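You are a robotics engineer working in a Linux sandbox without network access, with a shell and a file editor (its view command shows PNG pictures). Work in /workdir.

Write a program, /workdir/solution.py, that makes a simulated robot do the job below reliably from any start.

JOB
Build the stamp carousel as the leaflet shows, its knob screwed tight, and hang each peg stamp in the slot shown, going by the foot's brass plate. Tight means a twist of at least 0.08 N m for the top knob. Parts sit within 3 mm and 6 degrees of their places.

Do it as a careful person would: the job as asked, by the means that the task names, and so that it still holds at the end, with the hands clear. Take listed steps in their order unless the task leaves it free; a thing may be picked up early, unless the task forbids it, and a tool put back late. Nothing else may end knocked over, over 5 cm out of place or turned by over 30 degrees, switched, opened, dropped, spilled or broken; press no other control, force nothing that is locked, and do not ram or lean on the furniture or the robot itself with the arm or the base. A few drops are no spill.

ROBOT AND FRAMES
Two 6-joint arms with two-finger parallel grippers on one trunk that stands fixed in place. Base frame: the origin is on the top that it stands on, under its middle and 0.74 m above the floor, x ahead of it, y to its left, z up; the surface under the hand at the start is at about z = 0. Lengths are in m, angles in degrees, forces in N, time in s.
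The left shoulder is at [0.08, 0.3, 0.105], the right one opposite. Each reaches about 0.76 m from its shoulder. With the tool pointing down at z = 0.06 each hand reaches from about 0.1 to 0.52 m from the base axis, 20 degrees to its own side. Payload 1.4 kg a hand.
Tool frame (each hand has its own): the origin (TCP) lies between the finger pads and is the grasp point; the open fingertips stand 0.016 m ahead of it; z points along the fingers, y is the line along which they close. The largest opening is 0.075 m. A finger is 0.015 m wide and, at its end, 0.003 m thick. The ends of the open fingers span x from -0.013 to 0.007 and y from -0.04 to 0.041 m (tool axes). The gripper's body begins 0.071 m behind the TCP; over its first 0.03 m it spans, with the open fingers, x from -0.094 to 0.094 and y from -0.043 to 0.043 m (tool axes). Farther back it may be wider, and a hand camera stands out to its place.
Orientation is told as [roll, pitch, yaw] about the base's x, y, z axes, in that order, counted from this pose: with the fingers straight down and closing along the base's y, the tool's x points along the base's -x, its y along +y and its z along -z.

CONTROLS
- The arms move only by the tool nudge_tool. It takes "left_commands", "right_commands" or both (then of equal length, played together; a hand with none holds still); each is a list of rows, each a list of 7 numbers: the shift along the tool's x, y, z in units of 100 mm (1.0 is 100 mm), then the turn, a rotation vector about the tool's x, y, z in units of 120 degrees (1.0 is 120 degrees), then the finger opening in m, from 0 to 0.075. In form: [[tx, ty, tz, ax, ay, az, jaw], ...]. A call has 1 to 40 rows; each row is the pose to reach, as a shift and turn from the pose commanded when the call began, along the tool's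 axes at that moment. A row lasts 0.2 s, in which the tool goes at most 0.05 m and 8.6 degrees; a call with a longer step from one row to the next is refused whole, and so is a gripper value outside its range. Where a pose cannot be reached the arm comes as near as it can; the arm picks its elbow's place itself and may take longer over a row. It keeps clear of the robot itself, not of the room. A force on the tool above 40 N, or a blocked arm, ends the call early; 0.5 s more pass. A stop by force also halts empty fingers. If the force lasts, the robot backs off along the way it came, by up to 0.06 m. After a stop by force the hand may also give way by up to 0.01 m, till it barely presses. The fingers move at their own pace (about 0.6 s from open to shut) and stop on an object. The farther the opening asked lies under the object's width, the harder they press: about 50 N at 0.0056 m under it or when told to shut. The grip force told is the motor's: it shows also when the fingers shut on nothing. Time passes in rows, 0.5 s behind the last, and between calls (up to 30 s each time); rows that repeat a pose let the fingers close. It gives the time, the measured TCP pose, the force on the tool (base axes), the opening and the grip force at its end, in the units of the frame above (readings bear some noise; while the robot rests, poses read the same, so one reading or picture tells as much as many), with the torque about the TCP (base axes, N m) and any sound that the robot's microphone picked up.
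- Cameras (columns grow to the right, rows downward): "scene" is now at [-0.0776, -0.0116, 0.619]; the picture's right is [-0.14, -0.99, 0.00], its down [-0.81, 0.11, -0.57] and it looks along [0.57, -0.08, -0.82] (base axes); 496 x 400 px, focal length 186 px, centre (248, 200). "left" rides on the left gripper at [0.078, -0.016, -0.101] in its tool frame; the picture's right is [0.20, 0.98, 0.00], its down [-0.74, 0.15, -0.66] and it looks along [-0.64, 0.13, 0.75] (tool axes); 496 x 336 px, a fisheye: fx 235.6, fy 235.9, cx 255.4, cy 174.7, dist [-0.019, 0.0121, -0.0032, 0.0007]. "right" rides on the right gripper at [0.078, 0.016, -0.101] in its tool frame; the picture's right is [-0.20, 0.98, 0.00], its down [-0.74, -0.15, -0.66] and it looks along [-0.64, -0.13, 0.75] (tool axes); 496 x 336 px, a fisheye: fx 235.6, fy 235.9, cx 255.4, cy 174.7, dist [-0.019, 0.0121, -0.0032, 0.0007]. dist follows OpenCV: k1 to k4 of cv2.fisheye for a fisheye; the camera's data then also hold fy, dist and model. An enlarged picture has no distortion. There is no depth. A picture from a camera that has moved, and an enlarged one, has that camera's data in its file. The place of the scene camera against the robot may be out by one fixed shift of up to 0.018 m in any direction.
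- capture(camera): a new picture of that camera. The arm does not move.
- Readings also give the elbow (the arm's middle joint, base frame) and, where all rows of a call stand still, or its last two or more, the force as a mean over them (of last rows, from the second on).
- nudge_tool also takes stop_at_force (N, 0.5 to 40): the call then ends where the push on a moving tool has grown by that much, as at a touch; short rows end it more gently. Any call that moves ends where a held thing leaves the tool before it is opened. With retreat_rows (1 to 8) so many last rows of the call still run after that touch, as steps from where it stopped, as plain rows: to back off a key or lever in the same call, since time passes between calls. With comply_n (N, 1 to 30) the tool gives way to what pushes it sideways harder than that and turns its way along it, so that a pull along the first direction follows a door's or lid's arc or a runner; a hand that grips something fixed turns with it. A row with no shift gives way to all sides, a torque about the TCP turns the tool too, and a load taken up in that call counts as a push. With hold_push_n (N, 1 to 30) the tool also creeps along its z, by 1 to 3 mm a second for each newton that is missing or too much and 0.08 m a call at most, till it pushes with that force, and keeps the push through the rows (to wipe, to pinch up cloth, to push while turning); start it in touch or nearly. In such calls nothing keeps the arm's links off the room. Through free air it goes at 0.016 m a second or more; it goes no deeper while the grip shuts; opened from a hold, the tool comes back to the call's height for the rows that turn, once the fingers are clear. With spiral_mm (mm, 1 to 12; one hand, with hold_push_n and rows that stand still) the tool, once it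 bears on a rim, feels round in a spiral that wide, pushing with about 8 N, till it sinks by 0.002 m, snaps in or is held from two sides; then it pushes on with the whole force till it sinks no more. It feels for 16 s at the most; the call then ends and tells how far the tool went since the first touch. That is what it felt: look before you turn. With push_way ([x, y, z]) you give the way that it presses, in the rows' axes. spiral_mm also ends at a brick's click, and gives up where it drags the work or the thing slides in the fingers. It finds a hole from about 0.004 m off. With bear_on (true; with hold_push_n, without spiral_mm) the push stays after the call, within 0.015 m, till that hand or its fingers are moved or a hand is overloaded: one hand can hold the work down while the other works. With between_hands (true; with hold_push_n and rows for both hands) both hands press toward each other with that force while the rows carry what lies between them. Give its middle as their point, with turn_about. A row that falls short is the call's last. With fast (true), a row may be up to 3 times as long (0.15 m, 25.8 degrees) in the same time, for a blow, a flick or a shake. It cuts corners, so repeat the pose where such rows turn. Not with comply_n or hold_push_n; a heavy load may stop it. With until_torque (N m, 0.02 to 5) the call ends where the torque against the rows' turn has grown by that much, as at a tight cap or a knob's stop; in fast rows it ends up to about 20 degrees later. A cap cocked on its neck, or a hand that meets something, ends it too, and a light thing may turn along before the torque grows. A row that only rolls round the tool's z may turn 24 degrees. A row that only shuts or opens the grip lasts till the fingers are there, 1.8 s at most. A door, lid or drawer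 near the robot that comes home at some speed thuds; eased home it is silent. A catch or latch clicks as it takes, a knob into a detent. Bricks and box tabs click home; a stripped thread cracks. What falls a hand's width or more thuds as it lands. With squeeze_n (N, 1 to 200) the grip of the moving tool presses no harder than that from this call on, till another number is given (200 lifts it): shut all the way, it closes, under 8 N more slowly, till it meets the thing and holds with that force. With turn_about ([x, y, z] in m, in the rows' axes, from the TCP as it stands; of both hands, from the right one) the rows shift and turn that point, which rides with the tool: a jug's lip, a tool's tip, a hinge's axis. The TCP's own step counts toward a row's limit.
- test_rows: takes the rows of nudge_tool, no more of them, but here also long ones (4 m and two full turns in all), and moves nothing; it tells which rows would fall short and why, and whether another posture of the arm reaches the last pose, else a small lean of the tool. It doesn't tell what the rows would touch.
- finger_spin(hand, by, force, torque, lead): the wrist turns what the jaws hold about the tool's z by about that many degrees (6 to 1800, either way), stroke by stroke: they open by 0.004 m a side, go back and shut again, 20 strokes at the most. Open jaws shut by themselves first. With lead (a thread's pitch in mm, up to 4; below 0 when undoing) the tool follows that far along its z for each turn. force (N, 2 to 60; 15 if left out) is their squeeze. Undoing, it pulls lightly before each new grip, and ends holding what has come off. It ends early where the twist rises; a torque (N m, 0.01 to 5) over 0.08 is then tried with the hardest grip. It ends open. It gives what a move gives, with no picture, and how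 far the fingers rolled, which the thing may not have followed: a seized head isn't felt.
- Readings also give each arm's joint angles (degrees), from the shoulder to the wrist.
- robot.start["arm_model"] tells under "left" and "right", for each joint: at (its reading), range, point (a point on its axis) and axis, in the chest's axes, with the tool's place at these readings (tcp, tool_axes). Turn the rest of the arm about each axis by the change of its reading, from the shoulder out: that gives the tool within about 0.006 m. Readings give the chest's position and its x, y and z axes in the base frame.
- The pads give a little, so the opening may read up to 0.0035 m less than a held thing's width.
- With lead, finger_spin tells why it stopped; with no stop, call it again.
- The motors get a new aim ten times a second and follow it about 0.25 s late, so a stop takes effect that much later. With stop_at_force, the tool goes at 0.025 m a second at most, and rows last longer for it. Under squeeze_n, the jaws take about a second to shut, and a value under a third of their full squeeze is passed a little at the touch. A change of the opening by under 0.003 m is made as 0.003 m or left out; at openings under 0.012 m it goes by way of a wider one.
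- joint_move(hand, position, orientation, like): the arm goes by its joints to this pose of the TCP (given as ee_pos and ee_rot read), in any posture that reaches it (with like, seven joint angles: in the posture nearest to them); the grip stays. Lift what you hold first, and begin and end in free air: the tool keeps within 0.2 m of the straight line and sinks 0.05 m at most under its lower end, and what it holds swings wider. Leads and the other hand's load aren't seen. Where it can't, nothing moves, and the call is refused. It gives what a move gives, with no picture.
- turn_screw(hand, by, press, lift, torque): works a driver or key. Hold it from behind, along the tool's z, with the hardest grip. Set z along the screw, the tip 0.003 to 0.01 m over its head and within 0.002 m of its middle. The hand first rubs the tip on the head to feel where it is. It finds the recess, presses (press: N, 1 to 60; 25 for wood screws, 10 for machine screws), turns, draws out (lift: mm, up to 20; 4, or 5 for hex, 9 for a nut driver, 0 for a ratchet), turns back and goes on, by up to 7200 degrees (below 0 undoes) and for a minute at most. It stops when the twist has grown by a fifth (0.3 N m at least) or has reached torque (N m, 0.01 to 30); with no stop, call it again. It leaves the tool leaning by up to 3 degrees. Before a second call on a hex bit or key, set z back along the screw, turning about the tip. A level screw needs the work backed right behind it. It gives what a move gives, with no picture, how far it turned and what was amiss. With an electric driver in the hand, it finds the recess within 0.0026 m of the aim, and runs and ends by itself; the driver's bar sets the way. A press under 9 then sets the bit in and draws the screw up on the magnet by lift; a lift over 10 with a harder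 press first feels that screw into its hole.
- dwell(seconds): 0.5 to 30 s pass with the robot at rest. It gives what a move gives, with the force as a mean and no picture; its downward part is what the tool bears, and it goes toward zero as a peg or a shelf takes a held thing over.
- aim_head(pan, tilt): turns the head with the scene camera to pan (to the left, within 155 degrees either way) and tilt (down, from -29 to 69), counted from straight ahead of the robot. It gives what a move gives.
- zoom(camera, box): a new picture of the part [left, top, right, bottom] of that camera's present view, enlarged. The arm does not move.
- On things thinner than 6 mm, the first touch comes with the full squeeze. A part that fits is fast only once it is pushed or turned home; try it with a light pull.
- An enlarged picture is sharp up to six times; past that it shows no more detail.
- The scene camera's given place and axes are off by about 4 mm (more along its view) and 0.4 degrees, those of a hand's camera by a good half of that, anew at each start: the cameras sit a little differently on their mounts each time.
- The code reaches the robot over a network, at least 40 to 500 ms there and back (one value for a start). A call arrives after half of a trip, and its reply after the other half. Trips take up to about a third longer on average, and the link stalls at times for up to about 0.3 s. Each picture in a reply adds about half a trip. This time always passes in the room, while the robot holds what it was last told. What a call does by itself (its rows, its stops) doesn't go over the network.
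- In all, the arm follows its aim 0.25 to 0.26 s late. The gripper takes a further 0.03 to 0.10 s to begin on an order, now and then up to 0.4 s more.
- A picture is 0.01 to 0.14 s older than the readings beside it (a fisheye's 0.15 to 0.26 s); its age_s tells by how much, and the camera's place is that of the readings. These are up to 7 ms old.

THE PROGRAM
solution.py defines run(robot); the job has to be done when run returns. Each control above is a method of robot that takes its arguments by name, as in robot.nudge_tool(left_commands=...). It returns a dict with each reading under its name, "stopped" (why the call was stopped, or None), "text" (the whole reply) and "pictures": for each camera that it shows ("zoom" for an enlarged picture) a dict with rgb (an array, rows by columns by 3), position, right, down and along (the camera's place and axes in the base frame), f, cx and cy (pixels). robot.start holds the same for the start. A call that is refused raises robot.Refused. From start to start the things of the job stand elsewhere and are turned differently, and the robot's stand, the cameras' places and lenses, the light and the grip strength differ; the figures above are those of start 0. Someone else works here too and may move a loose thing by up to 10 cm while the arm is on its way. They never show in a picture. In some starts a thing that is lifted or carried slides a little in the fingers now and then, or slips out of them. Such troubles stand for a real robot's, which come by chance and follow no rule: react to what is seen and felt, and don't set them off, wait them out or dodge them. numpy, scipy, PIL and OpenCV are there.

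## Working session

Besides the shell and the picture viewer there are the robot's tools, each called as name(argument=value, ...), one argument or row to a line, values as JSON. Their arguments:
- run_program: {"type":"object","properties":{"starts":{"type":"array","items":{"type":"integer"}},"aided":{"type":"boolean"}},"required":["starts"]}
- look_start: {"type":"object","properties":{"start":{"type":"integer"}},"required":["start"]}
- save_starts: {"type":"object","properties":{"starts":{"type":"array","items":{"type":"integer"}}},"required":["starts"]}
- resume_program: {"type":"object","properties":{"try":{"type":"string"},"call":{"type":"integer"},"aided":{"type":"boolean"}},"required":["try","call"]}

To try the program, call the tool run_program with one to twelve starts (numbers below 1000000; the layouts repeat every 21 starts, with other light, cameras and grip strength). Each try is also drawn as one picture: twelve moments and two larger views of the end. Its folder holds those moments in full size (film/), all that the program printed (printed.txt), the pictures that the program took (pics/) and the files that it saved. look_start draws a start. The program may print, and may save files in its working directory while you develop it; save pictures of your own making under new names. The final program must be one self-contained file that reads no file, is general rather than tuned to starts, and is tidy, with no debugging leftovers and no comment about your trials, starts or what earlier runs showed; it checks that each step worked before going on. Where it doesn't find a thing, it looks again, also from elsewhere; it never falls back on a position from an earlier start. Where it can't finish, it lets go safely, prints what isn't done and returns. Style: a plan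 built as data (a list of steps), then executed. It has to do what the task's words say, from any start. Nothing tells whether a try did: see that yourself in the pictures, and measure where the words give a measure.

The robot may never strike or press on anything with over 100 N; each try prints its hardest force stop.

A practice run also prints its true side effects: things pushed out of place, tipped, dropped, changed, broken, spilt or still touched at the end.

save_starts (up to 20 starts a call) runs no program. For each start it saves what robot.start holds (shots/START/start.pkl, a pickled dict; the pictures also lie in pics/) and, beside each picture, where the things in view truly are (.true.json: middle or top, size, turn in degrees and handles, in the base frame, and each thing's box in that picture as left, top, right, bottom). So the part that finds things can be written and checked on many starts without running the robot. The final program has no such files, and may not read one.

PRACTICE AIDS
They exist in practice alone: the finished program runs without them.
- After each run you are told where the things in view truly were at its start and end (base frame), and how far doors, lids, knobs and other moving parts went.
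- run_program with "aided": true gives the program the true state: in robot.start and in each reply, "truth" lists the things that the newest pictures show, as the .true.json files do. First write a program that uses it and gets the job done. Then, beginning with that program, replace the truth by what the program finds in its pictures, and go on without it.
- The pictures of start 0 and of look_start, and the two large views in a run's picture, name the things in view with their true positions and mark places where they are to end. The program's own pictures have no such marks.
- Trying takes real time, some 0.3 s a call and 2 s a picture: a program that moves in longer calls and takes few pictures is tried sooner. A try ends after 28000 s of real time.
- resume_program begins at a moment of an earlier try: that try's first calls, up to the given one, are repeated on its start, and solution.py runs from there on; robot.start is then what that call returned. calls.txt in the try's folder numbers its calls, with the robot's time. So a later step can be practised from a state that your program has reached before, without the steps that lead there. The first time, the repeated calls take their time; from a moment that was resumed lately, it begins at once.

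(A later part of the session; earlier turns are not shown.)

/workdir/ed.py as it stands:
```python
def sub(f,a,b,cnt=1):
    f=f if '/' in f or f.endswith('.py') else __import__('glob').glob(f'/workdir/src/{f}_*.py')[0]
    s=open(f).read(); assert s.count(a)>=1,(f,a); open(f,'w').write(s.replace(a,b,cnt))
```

```bash
cd /workdir; grep -v " see " runs/055_start153/dev.txt | head -120
```

```text
  rank yellow 0.97@[137.4 290.8  26.1][0. 0. 1.]
  rank sleeve1 0.95@[500.3   2.   18. ][0. 0. 1.] 0.81@[508.    2.   10.3][-1.  0.  0.] 0.80@[508.    2.   10.3][ 1. -0.  0.]
find scene zoom yellow:0.95@[137.4 290.8   0. ][0. 0. 1.] sleeve1:0.93@[500.2   2.    0. ][0. 0. 1.]
END recover calls 6 real 10 cpu 9
CHECKPOINT 271 recover
272 move right 27 t=443.5 at=[154.8 211.9  98.3] miss=[-3.5  0.1  2.7 -0.  -0.3  0.5] w=74.6 F=[-0.9, -1.3, -0.5] T=[0.0, -0.02, -0.02]  
  rank yellow 0.51@[135.5 310.3  26.1][0. 0. 1.]
===== yellow left tilt -26 spin 10 cost 52.5/14.9 at [135.5 310.3   0. ] out [0. 0. 0.]
275 move right 27 t=450.8 at=[ 216.3 -360.5  253.3] miss=[ 3.6  0.5 -3.3  0.3  0.4  0. ] w=74.6 F=[-0.3, 0.8, 0.0] T=[-0.01, -0.02, -0.05]  
276 move left 10 t=453.4 at=[138.1 304.7  89.6] miss=[ 1.6 -0.8  0.8  0.4  0.   0.2] w=37.6 F=[-0.7, 1.4, -0.7] T=[0.02, 0.02, -0.03]  
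278 move left 6 t=455.5 at=[125.1 314.3  78.2] miss=[ 14.1 -10.3 -12.5  -2.7  -4.2   1.6] w=37.2 F=[0.9, -0.2, 12.7] T=[-0.15, -0.02, 0.06]  
PRINT the large yellow stamp: the hand has met something
279 move left 6 t=457.3 at=[142.6 303.8  89.5] miss=[-0.9  0.2  0.8 -0.2  0.1 -0.1] w=37.6 F=[-0.7, -0.7, 0.2] T=[0.0, -0.02, 0.01]  
===== yellow left tilt -26 spin 10 cost 57.6/19.9 at [135.5 310.3   0. ] out [0. 0. 0.]
280 move left 3 t=459.1 at=[140.4 304.2  90.3] miss=[-0.7 -0.3  0.1 -0.2  0.2 -0.2] w=37.6 F=[0.3, -0.7, 0.0] T=[-0.02, 0.01, -0.02]  
282 move left 7 t=461.5 at=[139.9 289.4  66.3] miss=[ 0.8 -0.9 -0.  -0.1  0.1  0.3] w=37.6 F=[0.1, -0.5, 1.0] T=[0.0, 0.0, 0.01]  
284 move left 4 t=463.2 at=[140.7 288.4  49.9] miss=[ 0.2 -0.   0.4 -0.1 -0.3 -0.1] w=37.6 F=[-0.6, -0.9, 0.1] T=[0.04, 0.0, -0.02]  
285 move left 3 t=465.2 at=[139.9 289.1  50.4] miss=[ 0.9 -0.5 -0.3 -0.1 -0.3  0.4] w=22.4 F=[0.1, -0.4, 2.7] T=[-0.07, -0.04, 0.01]  
286 move left 6 t=466.9 at=[140.8 288.5  90.1] miss=[-0.9  0.5  0.4 -0.   0.1 -0. ] w=21.8 F=[0.6, 1.0, -1.5] T=[-0.04, -0.03, -0.03]  
287 move left 11 t=469.8 at=[291.7 219.2 116. ] miss=[ 0.6 -0.2 -1.9  0.1 -0.1 -0.1] w=21.8 F=[-0.7, -0.2, -0.1] T=[0.02, 0.01, 0.0]  
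290 move left 7 t=472.7 at=[292.9 217.5  58.4] miss=[-0.2  0.2  0.2  0.6 -0.  -0. ] w=21.8 F=[-0.6, 0.1, -0.3] T=[-0.03, 0.0, 0.02]  
291 move left 5 t=474.2 at=[290.1 218.7  50.7] miss=[ 3.1 -1.4 -3.4 -0.  -0.9 -0. ] w=21.6 F=[1.7, -0.8, 6.5] T=[-0.04, -0.04, -0.01]  
292 move left 3 t=475.6 at=[291.5 217.3  47.3] miss=[1.  0.6 0.6 0.1 0.  0. ] w=31.7 F=[-0.1, 0.8, 1.6] T=[-0.01, 0.07, 0.0]  
293 move left 7 t=477.6 at=[291.6 217.   85.2] miss=[-0.2  0.4  2.1  0.   0.1  0. ] w=31.7 F=[0.0, 0.4, -0.7] T=[-0.02, 0.01, -0.02]  
PRINT the large yellow stamp: yellow was hard to set aside
===== yellow left tilt 30 spin 50 cost 5.4/0.3 at [285.2 216.7   0. ] out [0. 0. 0.]
295 move left 10 t=481.2 at=[278.  215.3  91.2] miss=[ 0.2  0.1  0.4 -0.1  0.   0.3] w=34.5 F=[0.4, 0.8, 0.8] T=[0.0, 0.01, -0.01]  
297 move left 6 t=483.4 at=[279.  215.   68.8] miss=[ 0.4 -0.7 -0.2  0.  -0.1 -0.2] w=34.5 F=[-1.2, 0.8, -0.6] T=[-0.01, 0.0, -0.03]  
299 move left 4 t=485.0 at=[279.4 214.1  52.3] miss=[-0.4 -0.2  0.5 -0.1 -0.   0. ] w=34.5 F=[0.8, 0.1, 1.2] T=[-0.01, 0.03, 0.02]  
300 move left 3 t=487.0 at=[279.3 213.8  51.7] miss=[-0.2  0.2  0.9 -0.2  0.1  0.1] w=18.7 F=[-0.3, 0.3, -0.1] T=[0.02, 0.01, -0.01]  
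301 move left 6 t=488.8 at=[280.5 212.9  91. ] miss=[-1.6  0.4  0.8  0.1  0.  -0.2] w=18.7 F=[0.2, 0.6, -0.1] T=[0.01, 0.0, -0.01]  
302 move left 25 t=494.6 at=[341.5 -72.1 117.2] miss=[-1.2 -1.3  1.7 -0.2  0.1 -0.1] w=18.7 F=[0.4, -1.4, 1.2] T=[-0.02, -0.02, -0.02]  
305 move left 10 t=497.7 at=[337.5 -60.9  84.1] miss=[ 0.7  1.4  0.6 -0.2  0.1  0.1] w=18.7 F=[0.6, -0.6, 0.2] T=[0.01, 0.0, 0.02]  
307 move left 5 t=499.5 at=[335.7 -48.8  84.2] miss=[-0.3 -0.1  0.4 -0.1  0.   0. ] w=18.7 F=[0.9, -1.0, 0.3] T=[-0.01, -0.02, -0.01]  
308 move left 6 t=501.3 at=[333.9 -37.8  82.5] miss=[-1.1  2.2  0.2  0.4  0.2  0. ] w=18.7 F=[1.1, -2.9, -0.4] T=[-0.01, 0.03, -0.02]  
309 move left 4 t=502.7 at=[333.9 -37.9  79.9] miss=[ 0.1  0.1 -1.5  0.2  0.2  0.2] w=18.7 F=[0.8, 0.1, -0.6] T=[0.02, 0.02, 0.01]  
310 move left 3 t=503.9 at=[333.7 -37.2  78.6] miss=[ 0.3 -0.7  0.5  0.1 -0.   0.2] w=28.6 F=[-0.1, -0.6, -0.4] T=[0.01, 0.01, -0.02]  
311 move left 7 t=505.9 at=[333.3 -37.2 118. ] miss=[-0.3 -0.6  0.7  0.1  0.1 -0. ] w=28.6 F=[-0.6, -0.2, 0.3] T=[-0.04, 0.03, 0.01]  
DONE the large yellow stamp off [-0.8 -0.  -0.1] [-0.8  1.3  0. ] wheel [-0.1  0.1  0.8] calls 41 real 42 cpu 5
CHECKPOINT 313 the large yellow stamp
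314 move left 20 t=512.0 at=[219.4 360.2 251.8] miss=[ 0.2 -0.5 -1.7 -0.1 -0.1 -0.3] w=28.6 F=[0.1, -0.5, 0.3] T=[0.01, -0.01, 0.02]  
END the inspection calls 2 real 2 cpu 0
CHECKPOINT 316 the inspection
END clearing the hands calls 0 real 0 cpu 0
CHECKPOINT 317 clearing the hands
PRINT True
```

```bash
cd /workdir; cat p53.py; cat p54.py; cat exp23.py; wc -l src/*.py
```

```text
from ed import sub
sub('j','''def grip_from_above(arm, part, tilt):
''','''def grip_from_above(arm, part, tilt, lean=0.0):
    """With a sideways `lean`, the part tips over that far as the fingers shut on it."""
''')
sub('j',"Pose(height * UP, tool_axes(0, tilt)) @ Pose(-FINGER_END), width)","Pose(height * UP, tool_axes(0, tilt) @ rot_x(lean)) @ Pose(-FINGER_END), width)")
sub('j',"def grips_on_table(arm, part, pose, tilts):","def grips_on_table(arm, part, pose, tilts, leans):")
sub('j',"[grip_from_above(arm, part, tilt * DEG) for tilt in tilts]\n        return","[grip_from_above(arm, part, tilt * DEG, lean * DEG) for tilt in tilts for lean in leans]\n        return")
sub('j',"def choose_pick(world, part, seat, arms):","def choose_pick(world, part, seat, arms, leans=(0,)):")
sub('j',"grips_on_table(arm, part, pose, seat.tilts):","grips_on_table(arm, part, pose, seat.tilts, leans):")
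sub('n',"def move_to_spare(self, part):","def move_to_spare(self, part, leans=(0,)):")
sub('n',"pick = choose_pick(self.world, part, seat, [arm])","pick = choose_pick(self.world, part, seat, [arm], leans)")
sub('n','''        """Gets a part out of the way. Where the fingers find no room round it, the carousel or a neighbour makes way."""
''','''        """Gets a part out of the way. Where the fingers find no room round it, the carousel or a neighbour makes way.

        A stamp that stands close by an arm's column is taken with the hand leaning sideways.
        """
''')
sub('n','''                for neighbour in Space(self.world, [part]).neighbours([self.world.pose(part)], skin_points(part), 0.03):
                    if self.move_to_spare(neighbour):
                        break
''','''                neighbours = Space(self.world, [part]).neighbours([self.world.pose(part)], skin_points(part), 0.03)
                if not any(map(self.move_to_spare, neighbours)) and part.kind.endswith('stamp'):
                    self.move_to_spare(part, leans=(26, -26))
''')
from ed import sub
sub('j','''    """With a sideways `lean`, the part tips over that far as the fingers shut on it."""
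''','''    """With a sideways `lean` the fingers hold the part askew at first; it turns to them as it is lifted."""
''')
sub('j',"    return Grip(arm, part, Pose(height * UP, tool_axes(0, tilt) @ rot_x(lean)) @ Pose(-FINGER_END), width)",
"""    on_part = Pose(height * UP, tool_axes(0, tilt) @ rot_x(lean)) @ Pose(-FINGER_END)
    return Grip(arm, part, on_part, width + 6 * MM * abs(np.sin(lean)))""")
sub('j','''class Pick:
''','''def poor_sight(space, arm, tool, point):
    """The cost of what hides a point from the hand's camera: things on the table, or the arm's own shoulder."""
    q, sight = arm.joints_for(tool), np.pad(np.linspace(arm.mount.p, tool.inverse()(point), 30), ((0, 0), (0, 1)))
    behind_shoulder = 0 if q is None else max(0, -5 - elbow_room(arm, q, sight) / MM)
    return 2 * space.screening(tool(arm.mount.p), point) + (behind_shoulder / 2) ** 2


class Pick:
''')
sub('j','''                screening = vec(*(space.screening(tool(arm.mount.p) + 0.016 * UP, pose(grip.pivot * UP)) for tool in tools))
                costs = (picks + 2 * screening)[:, None]''','''                sights = [poor_sight(space, arm, tool.shifted(0.016 * UP), pose(grip.pivot * UP)) for tool in tools]
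                costs = (picks + sights)[:, None]''')
def run(robot):
    robot=Logged(robot)
    try:
        k=restore(robot,'053_start153',282); w=k.world; robot.n=262; open('first.txt','w').write('262')
        w.lay(w.foot,Pose([0.320,0.022,0],rot_z(-191*DEG)),2,2); w.lose(w.parts['yellow'])
        job=PLAN[3][2]; job.done=False; job.part=None
        w.call('dwell',seconds=0.5)
        for a in k.arms: a.command=a.reading.nudged(-a.droop)
        w.capture('scene'); k.persist('recover',k.recover); k.complete(PLAN[3]); k.persist('clearing the hands',k.wind_up); print(job.done)
    except Exception: note(tb()); _print('CRASH')
    finally: robot.save()
   129 src/a_geom.py
   135 src/b_shapes.py
   198 src/c_view.py
    86 src/d_match.py
   204 src/e_belief.py
   142 src/f_arm.py
   256 src/g_world.py
   176 src/h_find.py
   210 src/i_space.py
   325 src/j_grips.py
   144 src/k_moves.py
   159 src/l_look.py
   370 src/m_work.py
   288 src/n_plan.py
  2822 total
```

```bash
cd /workdir; cat src/f_arm.py src/i_space.py
```

```text
# ---------------------------------------------------------------- the arms

DOWN = np.diag([-1.0, 1.0, -1.0])
WRIST_TO_TOOL = np.array([[0, 0, 1.0], [0, 1, 0], [-1, 0, 0]])
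JOINT_LOW, JOINT_HIGH = vec(-148, -88, 2, -88, 2, -118) * DEG, vec(173, 118, 175, 88, 178, 118) * DEG
UPPER_ARM, FOREARM, WRIST, TOOL = 0.264, vec(0.245, 0, 0.06), 0.074, vec(0.1664, 0, -0.044)
BACKLASH = 0.08 * DEG
PLAY = vec(0.55 * MM, 0.55 * MM, 0.55 * MM, 0.16 * DEG, 0.16 * DEG, 0.16 * DEG)
OPEN = 0.075


def tool_axes(yaw, tilt):
    """Fingers pointing down, leaning by `tilt` toward `yaw`, and closing level."""
    return rot_z(yaw) @ rot_y(-tilt) @ DOWN


def joint_margin(q):
    return -np.pi if q is None else float(min((q - JOINT_LOW).min(), (JOINT_HIGH - q).min()))


def spare_reach(q):
    """How much farther the arm could stretch."""
    return (UPPER_ARM + norm(FOREARM)) * (1 - np.cos((q[2] - np.arctan2(FOREARM[2], FOREARM[0])) / 2))


def carried(parent, rest, x=None, at=None):
    """Pose and slopes of a thing that sits at `rest` on a parent (pose, slopes), off by the unknowns x[at]."""
    pose = parent[0] @ (rest if at is None else rest.nudged(x[at]))
    slopes = parent[1].copy()
    slopes[:3] -= skew(pose.p - parent[0].p) @ slopes[3:]
    if at is not None:
        slopes[:3, at.start:at.start + 3] += parent[0].R
        slopes[3:, at.start + 3:at.stop] += parent[0].R
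    return pose, slopes


class Arm:
    """An arm's kinematics, its last readings, and how its true pose differs from them."""

    def __init__(self, name, belief, start):
        self.name, self.belief = name, belief
        self.side = 1 if name == 'left' else -1
        self.shoulder = vec(0.06, 0.3 * self.side, 0.105)
        belief.reset(name, [5 * MM, 5 * MM, 3 * MM] + list(vec(0.6, 0.8, 0.8, 1.8, 1.5, 3.0) * DEG))
        belief.reset(name + ' play', PLAY)
        belief.reset(name + ' eye', [2.2 * MM] * 3 + [0.25 * DEG] * 3)
        self.lag, self.base_angle = 0.0, 0.0
        self.read(start)
        self.command, self.droop, self.jaw = self.reading, np.zeros(6), OPEN
        self.target, self.way_back, self.mishaps, self.held_width = None, [], [], 0.0
        self.mount = self.reading.inverse() @ View(start['pictures'][name]).stated
        self.shapes = dict(palm=palm_shape(self.side), finger={s: finger_shape(s) for s in (1, -1)},
                           rim={s: rim_shape(s) for s in (1, -1)})

    def chain(self, q):
        """The tool's pose, and a point and the axis of each joint."""
        s = -self.side
        R = rot_z(s * q[0])
        points, axes = [self.shoulder, self.shoulder + 0.02 * R[:, 0]], [s * UP] + [R[:, 1]] * 3
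        for angle, link in ((q[1], UPPER_ARM * UP), (q[2] - np.pi / 2, FOREARM), (q[3], vec(WRIST, 0, 0))):
            R = R @ rot_y(angle)
            points.append(points[-1] + R @ link)
        axes.append(-s * R[:, 2])
        R = R @ rot_z(-s * (q[4] - np.pi / 2))
        axes.append(s * R[:, 0])
        R = R @ rot_x(s * q[5])
        return Pose(points[-1] + R @ TOOL, R @ WRIST_TO_TOOL), np.array(points + points[-1:]), np.array(axes)

    def solve(self, pose):
        """The joint angles of a tool pose, or None where it is too far."""
        s = -self.side
        M = pose.R @ WRIST_TO_TOOL.T
        wrist = pose.p - M @ TOOL - self.shoulder
        heading = azimuth(wrist)
        M = rot_z(-heading) @ M
        pitch = np.arctan2(-M[2, 0], M[0, 0])
        r, z = np.hypot(wrist[0], wrist[1]) - 0.02 - WRIST * np.cos(pitch), wrist[2] + WRIST * np.sin(pitch)
        a, b, d = UPPER_ARM, norm(FOREARM), np.hypot(r, z)
        if not 0.03 < d < a + b - 0.002:
            return None
        lean = np.arctan2(r, z) - np.arccos((a * a + d * d - b * b) / (2 * a * d))
        elbow = np.pi - np.arccos((a * a + b * b - d * d) / (2 * a * b)) + np.arctan2(FOREARM[2], FOREARM[0])
        return vec(s * heading, lean, elbow, pitch - lean - elbow + np.pi / 2,
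                   np.pi / 2 - s * np.arcsin(np.clip(M[1, 0], -1, 1)), s * np.arctan2(-M[1, 2], M[1, 1]))

    def read(self, reply):
        R = Rotation.from_euler('xyz', reply[self.name + '_ee_rot'], degrees=True).as_matrix() @ DOWN
        self.reading = Pose(reply[self.name + '_ee_pos'], R)
        self.joints = self.solve(self.reading)
        if self.joints is None:
            self.joints = np.delete(reply[self.name + '_joint angles'], 2) * DEG
        self.opening, self.force = reply[self.name + '_grip_width'], norm(reply[self.name + '_wrist_force'])
        self.pass_through(self.joints)

    def pass_through(self, q):
        """Follows the base joint's backlash."""
        if abs(q[0] - self.base_angle) > BACKLASH:
            self.lag = float(np.clip(self.lag - (q[0] - self.base_angle), -BACKLASH, BACKLASH))
            self.base_angle = q[0]

    def errors(self, x):
        own = x[self.belief.at[self.name]]
        return own[:3], own[3:] + vec(self.lag, 0, 0, 0, 0, 0), x[self.belief.at[self.name + ' play']]

    def tool(self, x):
        """The tool's true pose and its slopes."""
        shift, offsets, play = self.errors(x)
        pose, points, axes = self.chain(self.joints + offsets)
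        slopes, first = np.zeros((6, len(x))), self.belief.at[self.name].start
        slopes[:3, first:first + 3] = np.eye(3)
        slopes[:, first + 3:first + 9] = np.c_[np.cross(axes, pose.p - points), axes].T
        slopes[:, self.belief.at[self.name + ' play']] = np.eye(6)
        return pose.shifted(shift).nudged(play), slopes

    @property
    def pose(self):
        return self.tool(self.belief.x)[0]

    @property
    def aim(self):
        """The reading at which the arm should come to rest under its present command."""
        return self.command.nudged(self.droop)

    def joints_for(self, pose):
        """The joint readings at which the tool truly has this pose, or None."""
        shift, offsets, play = self.errors(self.belief.x)
        q = self.solve(pose.nudged(-play).shifted(-shift))
        return None if q is None else q - offsets

    def pose_at(self, q):
        shift, offsets, play = self.errors(self.belief.x)
        return self.chain(q + offsets)[0].shifted(shift).nudged(play)

    def bodies(self, tool, own_camera):
        """The hand as a camera sees it."""
        bodies = {f'{self.name} palm': (self.shapes['palm'][:1 if own_camera else None], *tool)}
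        for s in (1, -1):
            finger = carried(tool, Pose([0, s * self.opening / 2, 0]))
            bodies[f'{self.name} finger {s}'] = (self.shapes['finger'][s], *finger)
            if own_camera:
                bodies[f'rim {s}'] = (self.shapes['rim'][s], *finger)
        return bodies
# ---------------------------------------------------------------- room to move

def finger_points():
    z, back, thick = np.array(FINGER_SECTIONS[::-1], float).T
    points = []
    for depth in (16, 12, 8, 3, -3, -10, -18, -27, -36, -45, -54, -62):
        rear = np.interp(depth, z, back)
        for x in np.linspace(rear, 7, int(np.clip((7 - rear) / 5, 3, 9))):
            points += [[x, 0, depth, 0], [x, np.interp(depth, z, thick), depth, 0]]
    return np.array(points) * MM


def palm_balls(side):
    balls = [[x, y, -68, 6] for x in np.linspace(-88, 1, 10) for y in np.linspace(-37, 37, 8)]
    balls += [[x, y, -82, 13] for x in np.linspace(-81, -6, 5) for y in (-30, 0, 30)]
    balls += [[-44, 0, z, 32] for z in (-110, -140, -170)] + [[-84, 0, -102, 19]]
    balls += [[-16 + 88 * t, -16 * side * t, -123 + 7 * t, 8] for t in np.linspace(0, 1, 9)] + [[88, -18 * side, -112, 20]]
    return np.array(balls) * MM


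def cylinders_of(part):
    """Upright cylinders around the part's pieces: height of the middle, radius, half height."""
    rows = []
    for piece in part.shape:
        if piece.kind != 'mark':
            top = piece.points[:, 2].max()
            bottom = piece.points[:, 2].min() - piece.thickness
            rows.append([(top + bottom) / 2, np.hypot(*piece.points[:, :2].T).max(), (top - bottom) / 2])
    return np.array(rows)


def skin_points(part):
    """Points on the part's surface, as balls of no size."""
    rings = [circle(radius, middle + up * half, int(12 + radius / 0.002))
             for middle, radius, half in cylinders_of(part) for up in (-1, 0, 1)]
    return np.pad(np.vstack(rings), ((0, 0), (0, 1)))


FLIGHT_FLOOR, SPINDLE_TOP = 62 * MM, DIM['foot']['z3'] * MM
FINGER_POINTS = finger_points()
PALM_BALLS = {side: palm_balls(side) for side in (1, -1)}
# The robot's mast and the columns of its arms: middle, axis, radius, half height.
FIXTURES = [[0, 0, 0.35, *UP, 0.065, 0.35], [0.06, 0.3, 0.04, *UP, 0.055, 0.04], [0.06, -0.3, 0.04, *UP, 0.055, 0.04]]


def placed(balls, pose):
    return np.c_[pose(balls[:, :3]), balls[:, 3]]


def hand_balls(arm, opening, load=None):
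    """Balls (x, y, z, radius) in the tool's frame for a hand and its load (part, pose in the hand)."""
    finger = FINGER_POINTS + [0, opening / 2, 0, 0]
    balls = [finger, finger * [1, -1, 1, 1], PALM_BALLS[arm.side]]
    if load:
        balls.append(placed(skin_points(load[0]), load[1]))
    return np.vstack(balls)


def elbow_room(arm, q, balls):
    """How far a hand stays out of the zones round its own upper arm and the other shoulder, which the robot does not enter."""
    tool, joints, _ = arm.chain(q)
    points, way = tool(balls[:, :3]), unit(joints[2] - joints[1])
    along = ((points - joints[1]) @ way).clip(0, UPPER_ARM)
    own = np.linalg.norm(points - joints[1] - along[:, None] * way, axis=1) - np.interp(along, (0, 0.04), (0.048, 0.04))
    other = np.linalg.norm(points - vec(0.08, -0.3 * arm.side, 0.105), axis=1) - 0.055
    return min((np.minimum(own, other) - balls[:, 3]).min(), 0.03)


def base_gaps(points):
    """How far points stay out of the boxes over the arms' base plates, which the robot does not enter."""
    beyond = np.abs(np.abs(points) - (0.06, 0.3, 0)) - (0.036, 0.1, 0.052)
    return np.linalg.norm(np.maximum(beyond, 0), axis=1, keepdims=True) - 6 * MM


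class Space:
    """What a hand has to keep clear of: the table and its clutter, the robot's fixtures, the parts, and further `balls`."""

    def __init__(self, world, without=(), balls=()):
        frames, rows, self.owners = world.frames(world.belief.x), list(FIXTURES), [None] * (2 + len(FIXTURES))
        for part in world.parts.values():
            if part.known and part not in without and not part.held:
                pose = frames[part][0]
                rows += [[*pose(middle * UP), *pose.axis, radius, half] for middle, radius, half in cylinders_of(part)]
                self.owners += [part] * len(cylinders_of(part))
        self.rows = np.array(rows + [[*ball[:3], *UP, ball[3], ball[3]] for ball in balls])
        self.clutter, self.fence = world.clutter, world.fence
        self.floor = FLIGHT_FLOOR if world.foot.known else SPINDLE_TOP + 0.025

    def gaps(self, pose, balls):
        """The distance of the balls from the table, from the clutter and from each other thing, up to 3 cm."""
        points, radii = pose(balls[:, :3]), balls[:, 3:]
        size = np.hypot(self.rows[:, 6], self.rows[:, 7])[:, None] + 0.03
        low, high = (points - radii).min(0), (points + radii).max(0)
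        near = np.all((self.rows[:, :3] + size > low) & (self.rows[:, :3] - size < high), 1)
        middle, axis, (radius, half) = self.rows[near, :3], self.rows[near, 3:6], self.rows[near, 6:].T
        along = points @ axis.T - np.sum(middle * axis, 1)
        square_distance = np.sum(points ** 2, 1)[:, None] - 2 * points @ middle.T + np.sum(middle ** 2, 1)
        side, end = np.sqrt(np.maximum(square_distance - along ** 2, 0)) - radius, np.abs(along) - half
        distance = np.minimum(np.maximum(side, end), 0) + np.hypot(np.maximum(side, 0), np.maximum(end, 0))
        gaps = np.full(len(self.rows), 0.03)
        gaps[near] = (distance - radii).min(0)
        outside = [(points @ faces[:, :3].T + faces[:, 3]).max(1, keepdims=True) - radii for faces in self.clutter]
        clutter = min(map(np.min, outside + [base_gaps(points) - radii]))
        return np.minimum(np.r_[(points[:, 2:] - radii).min(), clutter, gaps], 0.03)

    def room(self, arm, pose, balls):
        """The gaps of an arm's hand, followed by that to the robot's own arms."""
        return np.r_[self.gaps(pose, balls), elbow_room(arm, arm.joints_for(pose), balls)]

    def neighbours(self, poses, balls, within):
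        """The loose parts that come this near to the balls at any of these poses, the nearest first."""
        gaps = np.min([self.gaps(pose, balls) for pose in poses], 0)
        near = dict.fromkeys(self.owners[k] for k in np.argsort(gaps) if gaps[k] < within)
        return [part for part in near if part and part.loose and part.name != 'foot']

    def screening(self, eye, point):
        """How much stands in the line of sight: 0 for nothing, 1 or more for each thing that blocks it."""
        sight = np.pad(np.linspace(eye, point, 30), ((0, 0), (0, 1)))
        return float(np.sum(np.maximum(0, 1 - self.gaps(Pose(), sight)[1:] / 0.012)))

    def outreach(self, pose, balls):
        """How far low parts of the hand stand out of the area where the parts were laid out."""
        points = pose(balls[:, :3])
        beyond = (points[:, :2] @ self.fence[:, :2].T + self.fence[:, 2]).max(1) + balls[:, 3]
        return float((beyond - 0.3 * (points[:, 2] - balls[:, 3])).max())


def fence_around(points):
    """The sides (normal, offset) of the smallest box along the base's axes that holds these places."""
    low, high = np.min(points, 0), np.max(points, 0)
    return np.array([[1, 0, -high[0]], [0, 1, -high[1]], [-1, 0, 0.0], [0, -1, low[1]]])


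def line(a, b, step=0.012):
    """Poses from a to b, without a."""
    twist = a.twist_to(b)
    count = int(np.ceil(max(norm(twist[:3]) / step, norm(twist[3:]) / (5 * DEG), 1)))
    return [a.nudged(twist * (k + 1) / count) for k in range(count)]


def swing(arm, a, b):
    """Tool poses on the way between two sets of joint angles, without the first."""
    count = int(np.ceil(max(np.abs(b - a).max() / (4 * DEG), norm(arm.pose_at(a).p - arm.pose_at(b).p) / 0.012, 1)))
    return [arm.pose_at(a + (b - a) * (k + 1) / count) for k in range(count)]


def raised(arm, pose, height):
    """Joint angles for this pose lifted to a height, drawn away from the nearer shoulder, and leaning out if need be."""
    rise, away = max(0, height - pose.p[2]), (pose.p - arm.shoulder * [1, arm.side * np.sign(pose.p[1]), 1]) * [1, 1, 0]
    top = pose.p + rise * UP + np.clip(0.17 - norm(away), 0, 2 * rise) * unit(away)
    across = np.cross(unit((top - arm.shoulder) * [1, 1, 0]), UP)
    for lean in np.arange(0, 61, 4) * DEG:
        q = arm.joints_for(Pose(top, rot(across * lean) @ pose.R))
        if joint_margin(q) > (3 * DEG if rise else 0):
            return q
    return None


def late_climbs(arm, low, near, far):
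    """Corners (joint angles) of ways that keep to the height of `low` under a part of the swing from `near` to `far`."""
    height = arm.pose_at(low).p[2]
    for share in (0.7, 0.55, 0.4, 0.25, 0.1) if arm.pose_at(near).p[2] > height + 0.02 else ():
        over = arm.pose_at(near + share * (far - near))
        under = arm.joints_for(over.shifted((height - over.p[2]) * UP))
        if joint_margin(under) > 3 * DEG:
            yield low, under, near + (share + 0.15) * (far - near), far


def sidesteps(space, arm, start, balls):
    """Short straight ways out of a tight place, on which the hand comes no nearer to anything, the roomiest first."""
    now, ways = space.room(arm, start, balls), []
    for angle, rise in product(SPINS[::3], (0, 0.015, -0.008)) if now[1:].min() < 0.012 else ():
        way = line(start, start.shifted(0.025 * level(angle) + rise * UP), 3 * MM)
        if min(joint_margin(arm.joints_for(pose)) for pose in way) > 0:
            gaps = np.array([space.room(arm, pose, balls) for pose in way])
            if np.all(gaps > np.minimum(now - 0.5 * MM, 4 * MM)):
                ways.append((gaps[-1, 1:].min() + gaps[1, 1:].min(), way))
    yield from (way for _, way in sorted(ways, key=lambda option: -option[0])[:3])


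def route(space, arm, start, goal, balls, loaded):
    """The lowest way from one pose to another that keeps well clear of everything, or None. A load climbs as late as it can."""
    first, last = arm.joints_for(start), arm.joints_for(goal)
    if first is None or joint_margin(last) < 0:
        return None
    ends = [(pose.p, space.room(arm, pose, balls)) for pose in (start, goal)]

    def way_by(corners, least):
        legs = [swing(arm, a, b) for a, b in zip((first, *corners), (*corners, last)) if norm(a - b) > 1e-4]
        slack = 0.0
        for pose in (pose for leg in legs for pose in leg):
            wanted = np.min([gaps - 0.002 + 0.1 * norm(pose.p - p) for p, gaps in ends], 0).clip(None, 0.016)
            gaps = space.room(arm, pose, balls)
            slack = min(slack, (gaps - wanted).min() if np.all(gaps > wanted.clip(None, 0.004)) else -1)
            if slack < least:
                break
        return slack, legs

    best, best_slack, tops, low = None, -0.008, [first, last], None
    lowest = min(pose.p[2] + max(0, space.floor - (pose(balls[:, :3])[:, 2] - balls[:, 3]).min()) for pose in (start, goal))
    for height in np.arange(lowest, max(0.3, lowest, start.p[2], goal.p[2]) + 0.01, 0.015):
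        tops = [top if q is None else q for top, q in zip(tops, (raised(arm, start, height), raised(arm, goal, height)))]
        low = tops[0] if low is None else low
        slack, legs = way_by(tops, best_slack)
        if slack == 0:
            lower = (way_by(corners, 0) for corners in late_climbs(arm, low, *tops) if loaded)
            return next((legs for slack, legs in lower if slack == 0), legs)
        if slack > best_slack:
            best, best_slack = legs, slack
    return best
```

```bash
cd /workdir; cat src/j_grips.py
```

```text
# ---------------------------------------------------------------- choosing how to hold a part

FINGER_END, PAD, HOVER, STROKE = vec(2, 0, 16) * MM, vec(1, 0, 11) * MM, 40 * MM, 100 * DEG
SPINS, PUSH, STAND_OFF = np.arange(36) * 10 * DEG, 42 * MM, 14 * MM
# For each kind of part: its width where it is held, and how far above its underside the fingers end.
HOLD = dict(collar=(26, 1.0), sleeve=(20.6, 23), lwheel=(23.6, 6), swheel=(23.6, 6), knob=(26.2, 9),
            lstamp=(19.8, 35.5), sstamp=(17.2, 30))
# For a part that lies on its side: its width and the distance from its underside at the places where it can be held.
HOLD_ACROSS = dict(collar=[(26, 1)], sleeve=[(20.6, 7), (20.6, 28)], knob=[(25.8, 7), (25.8, 15)],
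                   lstamp=[(27.8, 7), (19.8, 41)], sstamp=[(20, 5), (17.2, 35)])


class Grip:
    """One arm's way to hold a part; `on_part` is the tool's pose in the part's frame."""

    def __init__(self, arm, part, on_part, width):
        self.arm, self.part, self.on_part = arm, part, on_part
        self.height, self.pivot, self.tilt = on_part(FINGER_END)[2], on_part(PAD)[2], angle_between(on_part.axis, -UP)
        self.width, self.wide, self.ajar = width, width + 0.015, width + 0.009
        self.from_above, self.by_ends = self.tilt < 46 * DEG, abs(on_part.R[2, 1]) > 0.7
        self.hover = max(HOVER, FLIGHT_FLOOR - (self.height if self.from_above else 0.005))

    def tool(self, pose, spin):
        """The tool's pose for the part at `pose`, turned by `spin` about the part's axis."""
        return pose @ Pose(R=rot_z(spin)) @ self.on_part

    def spin_on(self, pose):
        """The spin that the hand now has on the part at `pose`."""
        return rotvec(self.tool(pose, 0).R.T @ self.arm.pose.R) @ self.on_part.R[2]

    def arc(self, pose, first, last):
        """Tool poses from one spin to another, the short way round."""
        return [self.tool(pose, first + wrap(last - first) * share) for share in np.linspace(0, 1, 21)[1:]]


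def grip_from_above(arm, part, tilt, lean=0.0):
    """With a sideways `lean` the fingers hold the part askew at first; it turns to them as it is lifted."""
    width, height = vec(*HOLD[part.kind]) * MM
    height += max(5 * MM * np.sin(tilt), -9 * MM * np.sin(tilt))
    on_part = Pose(height * UP, tool_axes(0, tilt) @ rot_x(lean)) @ Pose(-FINGER_END)
    return Grip(arm, part, on_part, width + 6 * MM * abs(np.sin(lean)))


def on_end(part, pose):
    """Whether a part stands on one of its ends. A wheel counts as standing even where it leans."""
    return part.keyed or abs(pose.axis[2]) > 0.95


def grips_on_table(arm, part, pose, tilts, leans):
    """The grips on a part as it stands, leans or lies. The last two are held across, or a lying one by its two ends."""
    if on_end(part, pose):
        grips = [grip_from_above(arm, part, tilt * DEG, lean * DEG) for tilt in tilts for lean in leans]
        return grips if upright(pose) else [Grip(arm, part, on_its_head(part) @ grip.on_part, grip.width) for grip in grips]
    holds = [(width * MM, along * MM, 0) for width, along in HOLD_ACROSS.get(part.kind, ())]
    holds += [(2 * part.middle, part.middle, np.pi / 2)] * int(abs(pose.axis[2]) < 0.3)
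    return [Grip(arm, part, pose.inverse() @ Pose(pose(along * UP), tool_axes(yaw + way, tilt * DEG)) @ Pose(-PAD), width)
            for width, along, way in holds for yaw in azimuth(pose.axis) + vec(0, np.pi)
            for tilt in (-24, -15, -4, 8, 20, 32, 42)]


def unease(arm, checks):
    """The cost of a move [(space, tool pose, balls)]: nearness to things, limits, and poses that went wrong."""
    margin, strain, reach, gaps, palm = np.pi, 0.0, 0.0, {}, PALM_BALLS[arm.side]
    for _, pose, _ in checks:
        q = arm.joints_for(pose)
        margin = min(margin, joint_margin(q))
        if margin < 2.5 * DEG or spare_reach(q) < 12 * MM or (pose(palm[:, :3])[:, 2] - palm[:, 3]).min() < 10 * MM:
            return np.inf
        stretch = max(0, 0.06 - spare_reach(q))
        strain = max(strain, ((q[4] - np.pi / 2) / (50 * DEG)) ** 2 + (q[5] / (100 * DEG)) ** 2 + (stretch / 0.015) ** 2)
    for space, pose, balls in checks:
        gaps[space] = np.minimum(gaps.get(space, 1.0), space.room(arm, pose, balls)[1:])
        if gaps[space].min() < 0.8 * MM:
            return np.inf
        reach = max(reach, space.outreach(pose, balls))
    crowding = sum(np.sum((np.maximum(0, 12 - gap / MM) / 3.5) ** 2) for gap in gaps.values())
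    repeats = sum(5 * np.exp(-(norm(twist[3:]) / (25 * DEG)) ** 2 - (norm(twist[:2]) / 0.05) ** 2)
                  for twist in map(pose.twist_to, arm.mishaps))
    return crowding + repeats + (max(0, 12 - margin / DEG) / 4) ** 2 + (max(0, reach / MM - 15) / 10) ** 2 + 0.5 * strain


def poor_sight(space, arm, tool, point):
    """The cost of what hides a point from the hand's camera: things on the table, or the arm's own shoulder."""
    q, sight = arm.joints_for(tool), np.pad(np.linspace(arm.mount.p, tool.inverse()(point), 30), ((0, 0), (0, 1)))
    behind_shoulder = 0 if q is None else max(0, -5 - elbow_room(arm, q, sight) / MM)
    return 2 * space.screening(tool(arm.mount.p), point) + (behind_shoulder / 2) ** 2


class Pick:
    """A way to take a part: the grip, its spin about the part, and a sideways shift before the lift.

    `cost` is that of the whole move, `crowding` that of the taking alone.
    """

    def __init__(self, cost, crowding, grip, spin, way_out):
        self.cost, self.crowding, self.grip, self.spin, self.way_out = cost, crowding, grip, spin, way_out


def way_out(world, part, space):
    """A sideways shift after which the part can be lifted straight up."""
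    pose, skin = world.pose(part), skin_points(part)
    away = unit((pose.p - world.pose(world.foot).p) * [1, 1, 0])
    shifts = [0 * UP] + [length * rot_z(angle * DEG) @ away
                         for length in (0.008, 0.016, 0.028, 0.042) for angle in (0, 40, -40) if not caught(pose)]
    room = [min(space.gaps(pose.shifted(shift + up * UP), skin)[1:].min() for up in (0.003, 0.02, HOVER, 0.06))
            for shift in shifts]
    return shifts[int(np.argmax(np.minimum(room, 0.005)))]


def choose_pick(world, part, seat, arms, leans=(0,)):
    """The easiest way to take the part from the table so that it can go to its seat, or None."""
    space, pose, best = Space(world, [part]), world.pose(part), Pick(1e3, 0, None, 0, 0 * UP)
    out, spins = way_out(world, part, space), SPINS if on_end(part, pose) else SPINS[:1]
    for arm in arms:
        for grip in grips_on_table(arm, part, pose, seat.tilts, leans):
            spread, shut = hand_balls(arm, grip.wide), hand_balls(arm, grip.width)
            tools = [grip.tool(pose, spin) for spin in spins]
            way = [(up * UP, spread) for up in (0, 0.012, 0.025, grip.hover)]
            way += [(out + up * UP, shut) for up in (0.003, HOVER) if out.any()]
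            picks = np.array([unease(arm, [(space, tool.shifted(shift), balls) for shift, balls in way]) for tool in tools])
            price = seat.price(grip) if picks.min() < best.cost else np.inf
            if picks.min() + price < best.cost:
                sights = [poor_sight(space, arm, tool.shifted(0.016 * UP), pose(grip.pivot * UP)) for tool in tools]
                costs = (picks + sights)[:, None] + [seat.cost(grip, spin) for spin in seat.spins] + price
                if part.keyed:
                    costs[np.abs(wrap(spins[:, None] - seat.spins, np.pi / 2)) > DEG] = np.inf
                if costs.min() < best.cost:
                    k = costs.min(1).argmin()
                    best = Pick(costs.min(), picks[k], grip, spins[k], out)
    return best if best.grip else None


def choose_turn(seat, grips):
    """The easiest of these grips and its turn at the seat, or None."""
    options = [(seat.price(grip) + seat.cost(grip, turn), grip, turn)
               for grip in grips for turn in seat.spins[::9 if grip.part.keyed else 1]]
    cost, grip, turn = min(options, key=lambda option: option[0])
    return (grip, turn) if cost < np.inf else None


class Seat:
    """A place for a part: `home` on its `parent`. It tells what a grip costs there, at each of its `spins`."""
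    spins, best_tilt = SPINS, 22

    def blockers(self):
        return []

    def price(self, grip):
        """The hand's camera sees best from low down, with the fingers leaning away from it."""
        return ((grip.tilt / DEG - self.best_tilt) / 14) ** 2 + 4 * (grip.on_part.R[2, 0] > 0)


class SpindleSeat(Seat):
    """A place on the spindle, at a height above the table."""
    tilts, best_tilt = (28, 34, 22, 38, 16), 26

    def __init__(self, world, part, height):
        self.parent, self.height, self.home = world.foot, height, Pose(height * UP)
        self.space, self.foot = Space(world, [part]), world.pose(world.foot)
        self.over = self.foot.shifted((SPINDLE_TOP + 0.016) * UP)

    def landings(self, part):
        """Where a part that falls onto the spindle can come to rest: on its seat, or caught at the top."""
        cocked = [Pose(141 * MM * UP, rot(37 * DEG * level(angle))) @ Pose(-part.middle * UP) for angle in SPINS[::3]]
        return [self.home] + dict(collar=cocked, sleeve=[], knob=[Pose(143 * MM * UP)]).get(part.kind, [Pose(133 * MM * UP)])

    def lowest(self, grip):
        """How far down the hand can take the part before the spindle's top meets the gripper."""
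        return max(self.height + 1 * MM, SPINDLE_TOP + 7 * MM - grip.height - 78 * MM / np.cos(min(grip.tilt, 45 * DEG)))

    def price(self, grip):
        return super().price(grip) + ((self.lowest(grip) - self.height) / 0.025) ** 2

    def cost(self, grip, spin):
        balls, way = hand_balls(grip.arm, grip.ajar), (self.foot.shifted(self.lowest(grip) * UP), self.over)
        return unease(grip.arm, [(self.space, grip.tool(pose, spin), balls) for pose in way])


class StudSeat(SpindleSeat):
    """The threaded stud on the spindle's top. A spin is that at which a stroke of the knob begins."""
    tilts = (26, 30, 34, 22)

    def cost(self, grip, spin):
        balls, seated = hand_balls(grip.arm, grip.wide), self.foot @ self.home
        way = [(seated, spin - STROKE), (seated, spin - STROKE / 2), (seated, spin), (self.over, spin)]
        return unease(grip.arm, [(self.space, grip.tool(*place), balls) for place in way])


class SlotSeat(Seat):
    """A wheel's slot. Its frame is that of a stamp hanging there, with x pointing out of the slot."""
    tilts = (22, 30, 14, 6, 36, -4, -14, -24)

    def __init__(self, world, part, wheel, number):
        slots, first, radius = SLOTS[wheel]
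        size, angle = DIM[part.kind], first + number * 2 * np.pi / slots
        self.parent, self.neck = world.parts[wheel], size['z3'] * MM
        self.home = Pose(radius * level(angle) + (DIM[wheel]['t'] * MM - self.neck) * UP, rot_z(angle))
        self.rim = DIM[wheel]['R'] * MM - radius
        self.entry = self.rim + (size['R'] + 4) * MM
        self.wheel, self.skin, self.space = world.pose(self.parent), skin_points(part), Space(world, [part])
        self.axes, self.over = self.wheel.R @ self.home.R, self.wheel @ self.at(0, HOVER)

    def at(self, out, up):
        return self.home @ Pose([out, 0, up])

    def landings(self, part):
        """Where a stamp that falls in the slot can stay hanging."""
        return [self.at(out, 0) for out in vec(0, 6, 12) * MM]

    def blockers(self):
        """The loose parts that stand in the stamp's way into the slot."""
        way = [self.wheel @ self.at(self.entry * share, 5 * MM) for share in (0, 0.5, 1)]
        return self.space.neighbours(way, self.skin, 4 * MM)

    def cost(self, grip, spin):
        """Beside the ease of the move, the camera should look along the slot, and not through the spindle."""
        shut, ajar = hand_balls(grip.arm, grip.width), hand_balls(grip.arm, grip.ajar)
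        way = [(0, 0.0025, ajar), (0, 0.015, ajar), (0, HOVER, ajar),
               (self.entry / 2, 0.005, shut), (self.entry, 0.005, shut), (self.entry, HOVER, shut)]
        tool = grip.tool(Pose(), spin)
        eye = tool(grip.arm.mount.p)
        view = 3 * tool.R[0, 1] ** 2 + 4 * (eye[0] < 0) * np.exp(-(eye[1] / eye[0] * norm(self.home.p[:2]) / 0.014) ** 2)
        checks = [(self.space, grip.tool(self.wheel @ self.at(out, up), spin), balls) for out, up, balls in way]
        return view + unease(grip.arm, checks)


class TableSeat(Seat):
    """A free place on the table."""
    tilts = (22, 30, 14, 6, 36, -4, -14, -24, -34, -42)

    def __init__(self, space, home):
        self.parent, self.space, self.home, self.spins = None, space, home, SPINS if abs(home.axis[2]) > 0.95 else SPINS[:1]

    def price(self, grip):
        return super().price(grip) if upright(self.home) else 4.0 * grip.by_ends

    def cost(self, grip, spin):
        balls, way = hand_balls(grip.arm, grip.wide), [self.home.shifted(up * UP) for up in (0, 0.02, grip.hover)]
        return unease(grip.arm, [(self.space, grip.tool(pose, spin), balls) for pose in way])


class OtherHand(Seat):
    """The other hand, which takes a toppled part by its upper end on the way to a `seat`."""
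    spins, tilts = SPINS[:1], (22, 30, 14)

    def __init__(self, world, part, seat):
        self.world, self.part, self.space = world, part, Space(world, [part])
        grips = [grip_from_above(arm, part, tilt * DEG) for arm in world.arms.values() for tilt in seat.tilts[:3]]
        self.takers = [(min([seat.cost(grip, spin) for spin in seat.spins] + [30]) + seat.price(grip), grip) for grip in grips]

    def meetings(self, held):
        """The ways (cost, grip, spin) in which the other hand gets past the one that has the part."""
        giver = placed(np.vstack([hand_balls(held.arm, opening) for opening in (held.width, held.ajar)]), held.on_part)
        for cost, grip in self.takers:
            balls = np.vstack([hand_balls(grip.arm, opening) for opening in (grip.width, grip.wide)])
            for spin in SPINS[::3] if grip.arm is not held.arm else ():
                gap = np.inf
                for back in (0, 0.015, HOVER):
                    if gap > 5 * MM:
                        taker = placed(balls, grip.tool(Pose(back * UP), spin))
                        gap = min(gap, (cdist(taker[:, :3], giver[:, :3]) - taker[:, 3:] - giver[:, 3]).min())
                if gap > 5 * MM:
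                    yield cost + (max(0, 18 - gap / MM) / 3) ** 2, grip, spin

    def price(self, grip):
        return min((meeting[0] for meeting in self.meetings(grip)), default=np.inf)

    def cost(self, grip, spin):
        return 0.0

    def choose(self, held):
        """Tries places in the air at random. Gives the part's pose, and the other hand's grip and spin, or None."""
        meetings, giver, best, least = sorted(self.meetings(held), key=lambda meeting: meeting[0])[:30], held.arm, None, np.inf
        foot, chance = self.world.pose(self.world.foot).p, np.random.default_rng(0)
        for k in range(12000 * bool(meetings)):
            cost, grip, spin = meetings[k % len(meetings)]
            point = chance.uniform((0.16, -0.16, 0.12), (0.38, 0.16, 0.27))
            yaw, tilt, roll = chance.uniform((-70, 10, -100), (70, 110, 100)) * DEG
            taker = Pose(point, tool_axes(azimuth(point - grip.arm.shoulder) + yaw, tilt) @ rot_z(roll))
            pose = taker @ grip.tool(Pose(), spin).inverse()
            tool = held.tool(pose, 0)
            cost += (point[2] / 0.12) ** 2 + 4 * np.exp(-(norm((point - foot)[:2]) / 0.11) ** 2)
            apart = giver.side * (tool(-0.2 * UP) - taker(-0.2 * UP))[1]
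            margins = (joint_margin(arm.solve(place)) for arm, place in ((giver, tool), (grip.arm, taker)))
            if cost < least and apart > 0.12 and all(margin > 8 * DEG for margin in margins):
                for hand, poses in ((held, [tool]), (grip, [taker, taker.shifted(HOVER * pose.axis)])):
                    balls = hand_balls(hand.arm, hand.wide) + [0, 0, 0, 0.012]
                    cost += unease(hand.arm, [(self.space, place, balls) for place in poses])
                    cost += 20 * (min(self.space.gaps(place, balls)[0] for place in poses) < 0.025)
                if cost < least:
                    best, least = (pose, grip, spin), cost
        return best


def choose_push(world, part):
    """The easiest way to slide the carousel off a part by its large wheel: arm, tool pose at the rim, direction. Or None."""
    wheel, built = world.parts['lwheel'], [world.foot] + [other for other in world.parts.values() if other.mounted]
    hub, skin = world.pose(wheel), np.vstack([placed(skin_points(other), world.pose(other)) for other in built])
    before, touching, after = Space(world), Space(world, [wheel]), Space(world, built + [part])
    options, toward = [], unit((world.pose(part)(part.middle * UP) - hub.p) * [1, 1, 0])
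    for way in (level(azimuth(hub.R[:, 0]) + k * np.pi / 4) for k in range(8)):
        if way @ toward < -0.3 and after.gaps(Pose(PUSH * way), skin)[1:].min() > 5 * MM:
            rim = hub.p - (DIM['lwheel']['R'] + 4) * MM * way - 6 * MM * UP
            for arm, yaw, tilt in product(world.arms.values(), SPINS, (-10, 5, 20)):
                tool = Pose(rim, tool_axes(yaw, tilt * DEG)) @ Pose(-FINGER_END)
                stops = (before, HOVER * UP - STAND_OFF * way), (before, -STAND_OFF * way), (touching, 0), (after, PUSH * way)
                cost = unease(arm, [(space, tool.shifted(shift), hand_balls(arm, 0)) for space, shift in stops])
                options.append((cost + 20 * way @ toward, arm, tool, way))
    cost, *push = min(options, key=lambda option: option[0], default=[np.inf])
    return push if cost < np.inf else None


def spare_places(world, part, arm, count=3):
    """Roomy places on the table, away from the carousel and within easy reach of the arm, the best first."""
    space, foot = Space(world, [part]), world.pose(world.foot).p
    places = table_grid(((0.14, 0.49), (-0.28, 0.29)), 0.01).reshape(-1, 3)
    room = (np.linalg.norm(places[:, None, :2] - space.rows[:, :2], axis=2) - space.rows[:, 6]).min(1)
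    room = np.minimum(room, np.linalg.norm(places - foot, axis=1) - 0.135) - part.radius
    stretch = np.abs(np.linalg.norm((places - arm.shoulder)[:, :2], axis=1) - 0.3)
    score = np.where(room > 0.012, np.minimum(room, 0.055) - 0.5 * np.maximum(stretch - 0.06, 0), -np.inf)
    for _ in range(count):
        if score.max() > -np.inf:
            best = places[score.argmax()]
            score[np.linalg.norm(places - best, axis=1) < 0.05] = -np.inf
            yield best
```

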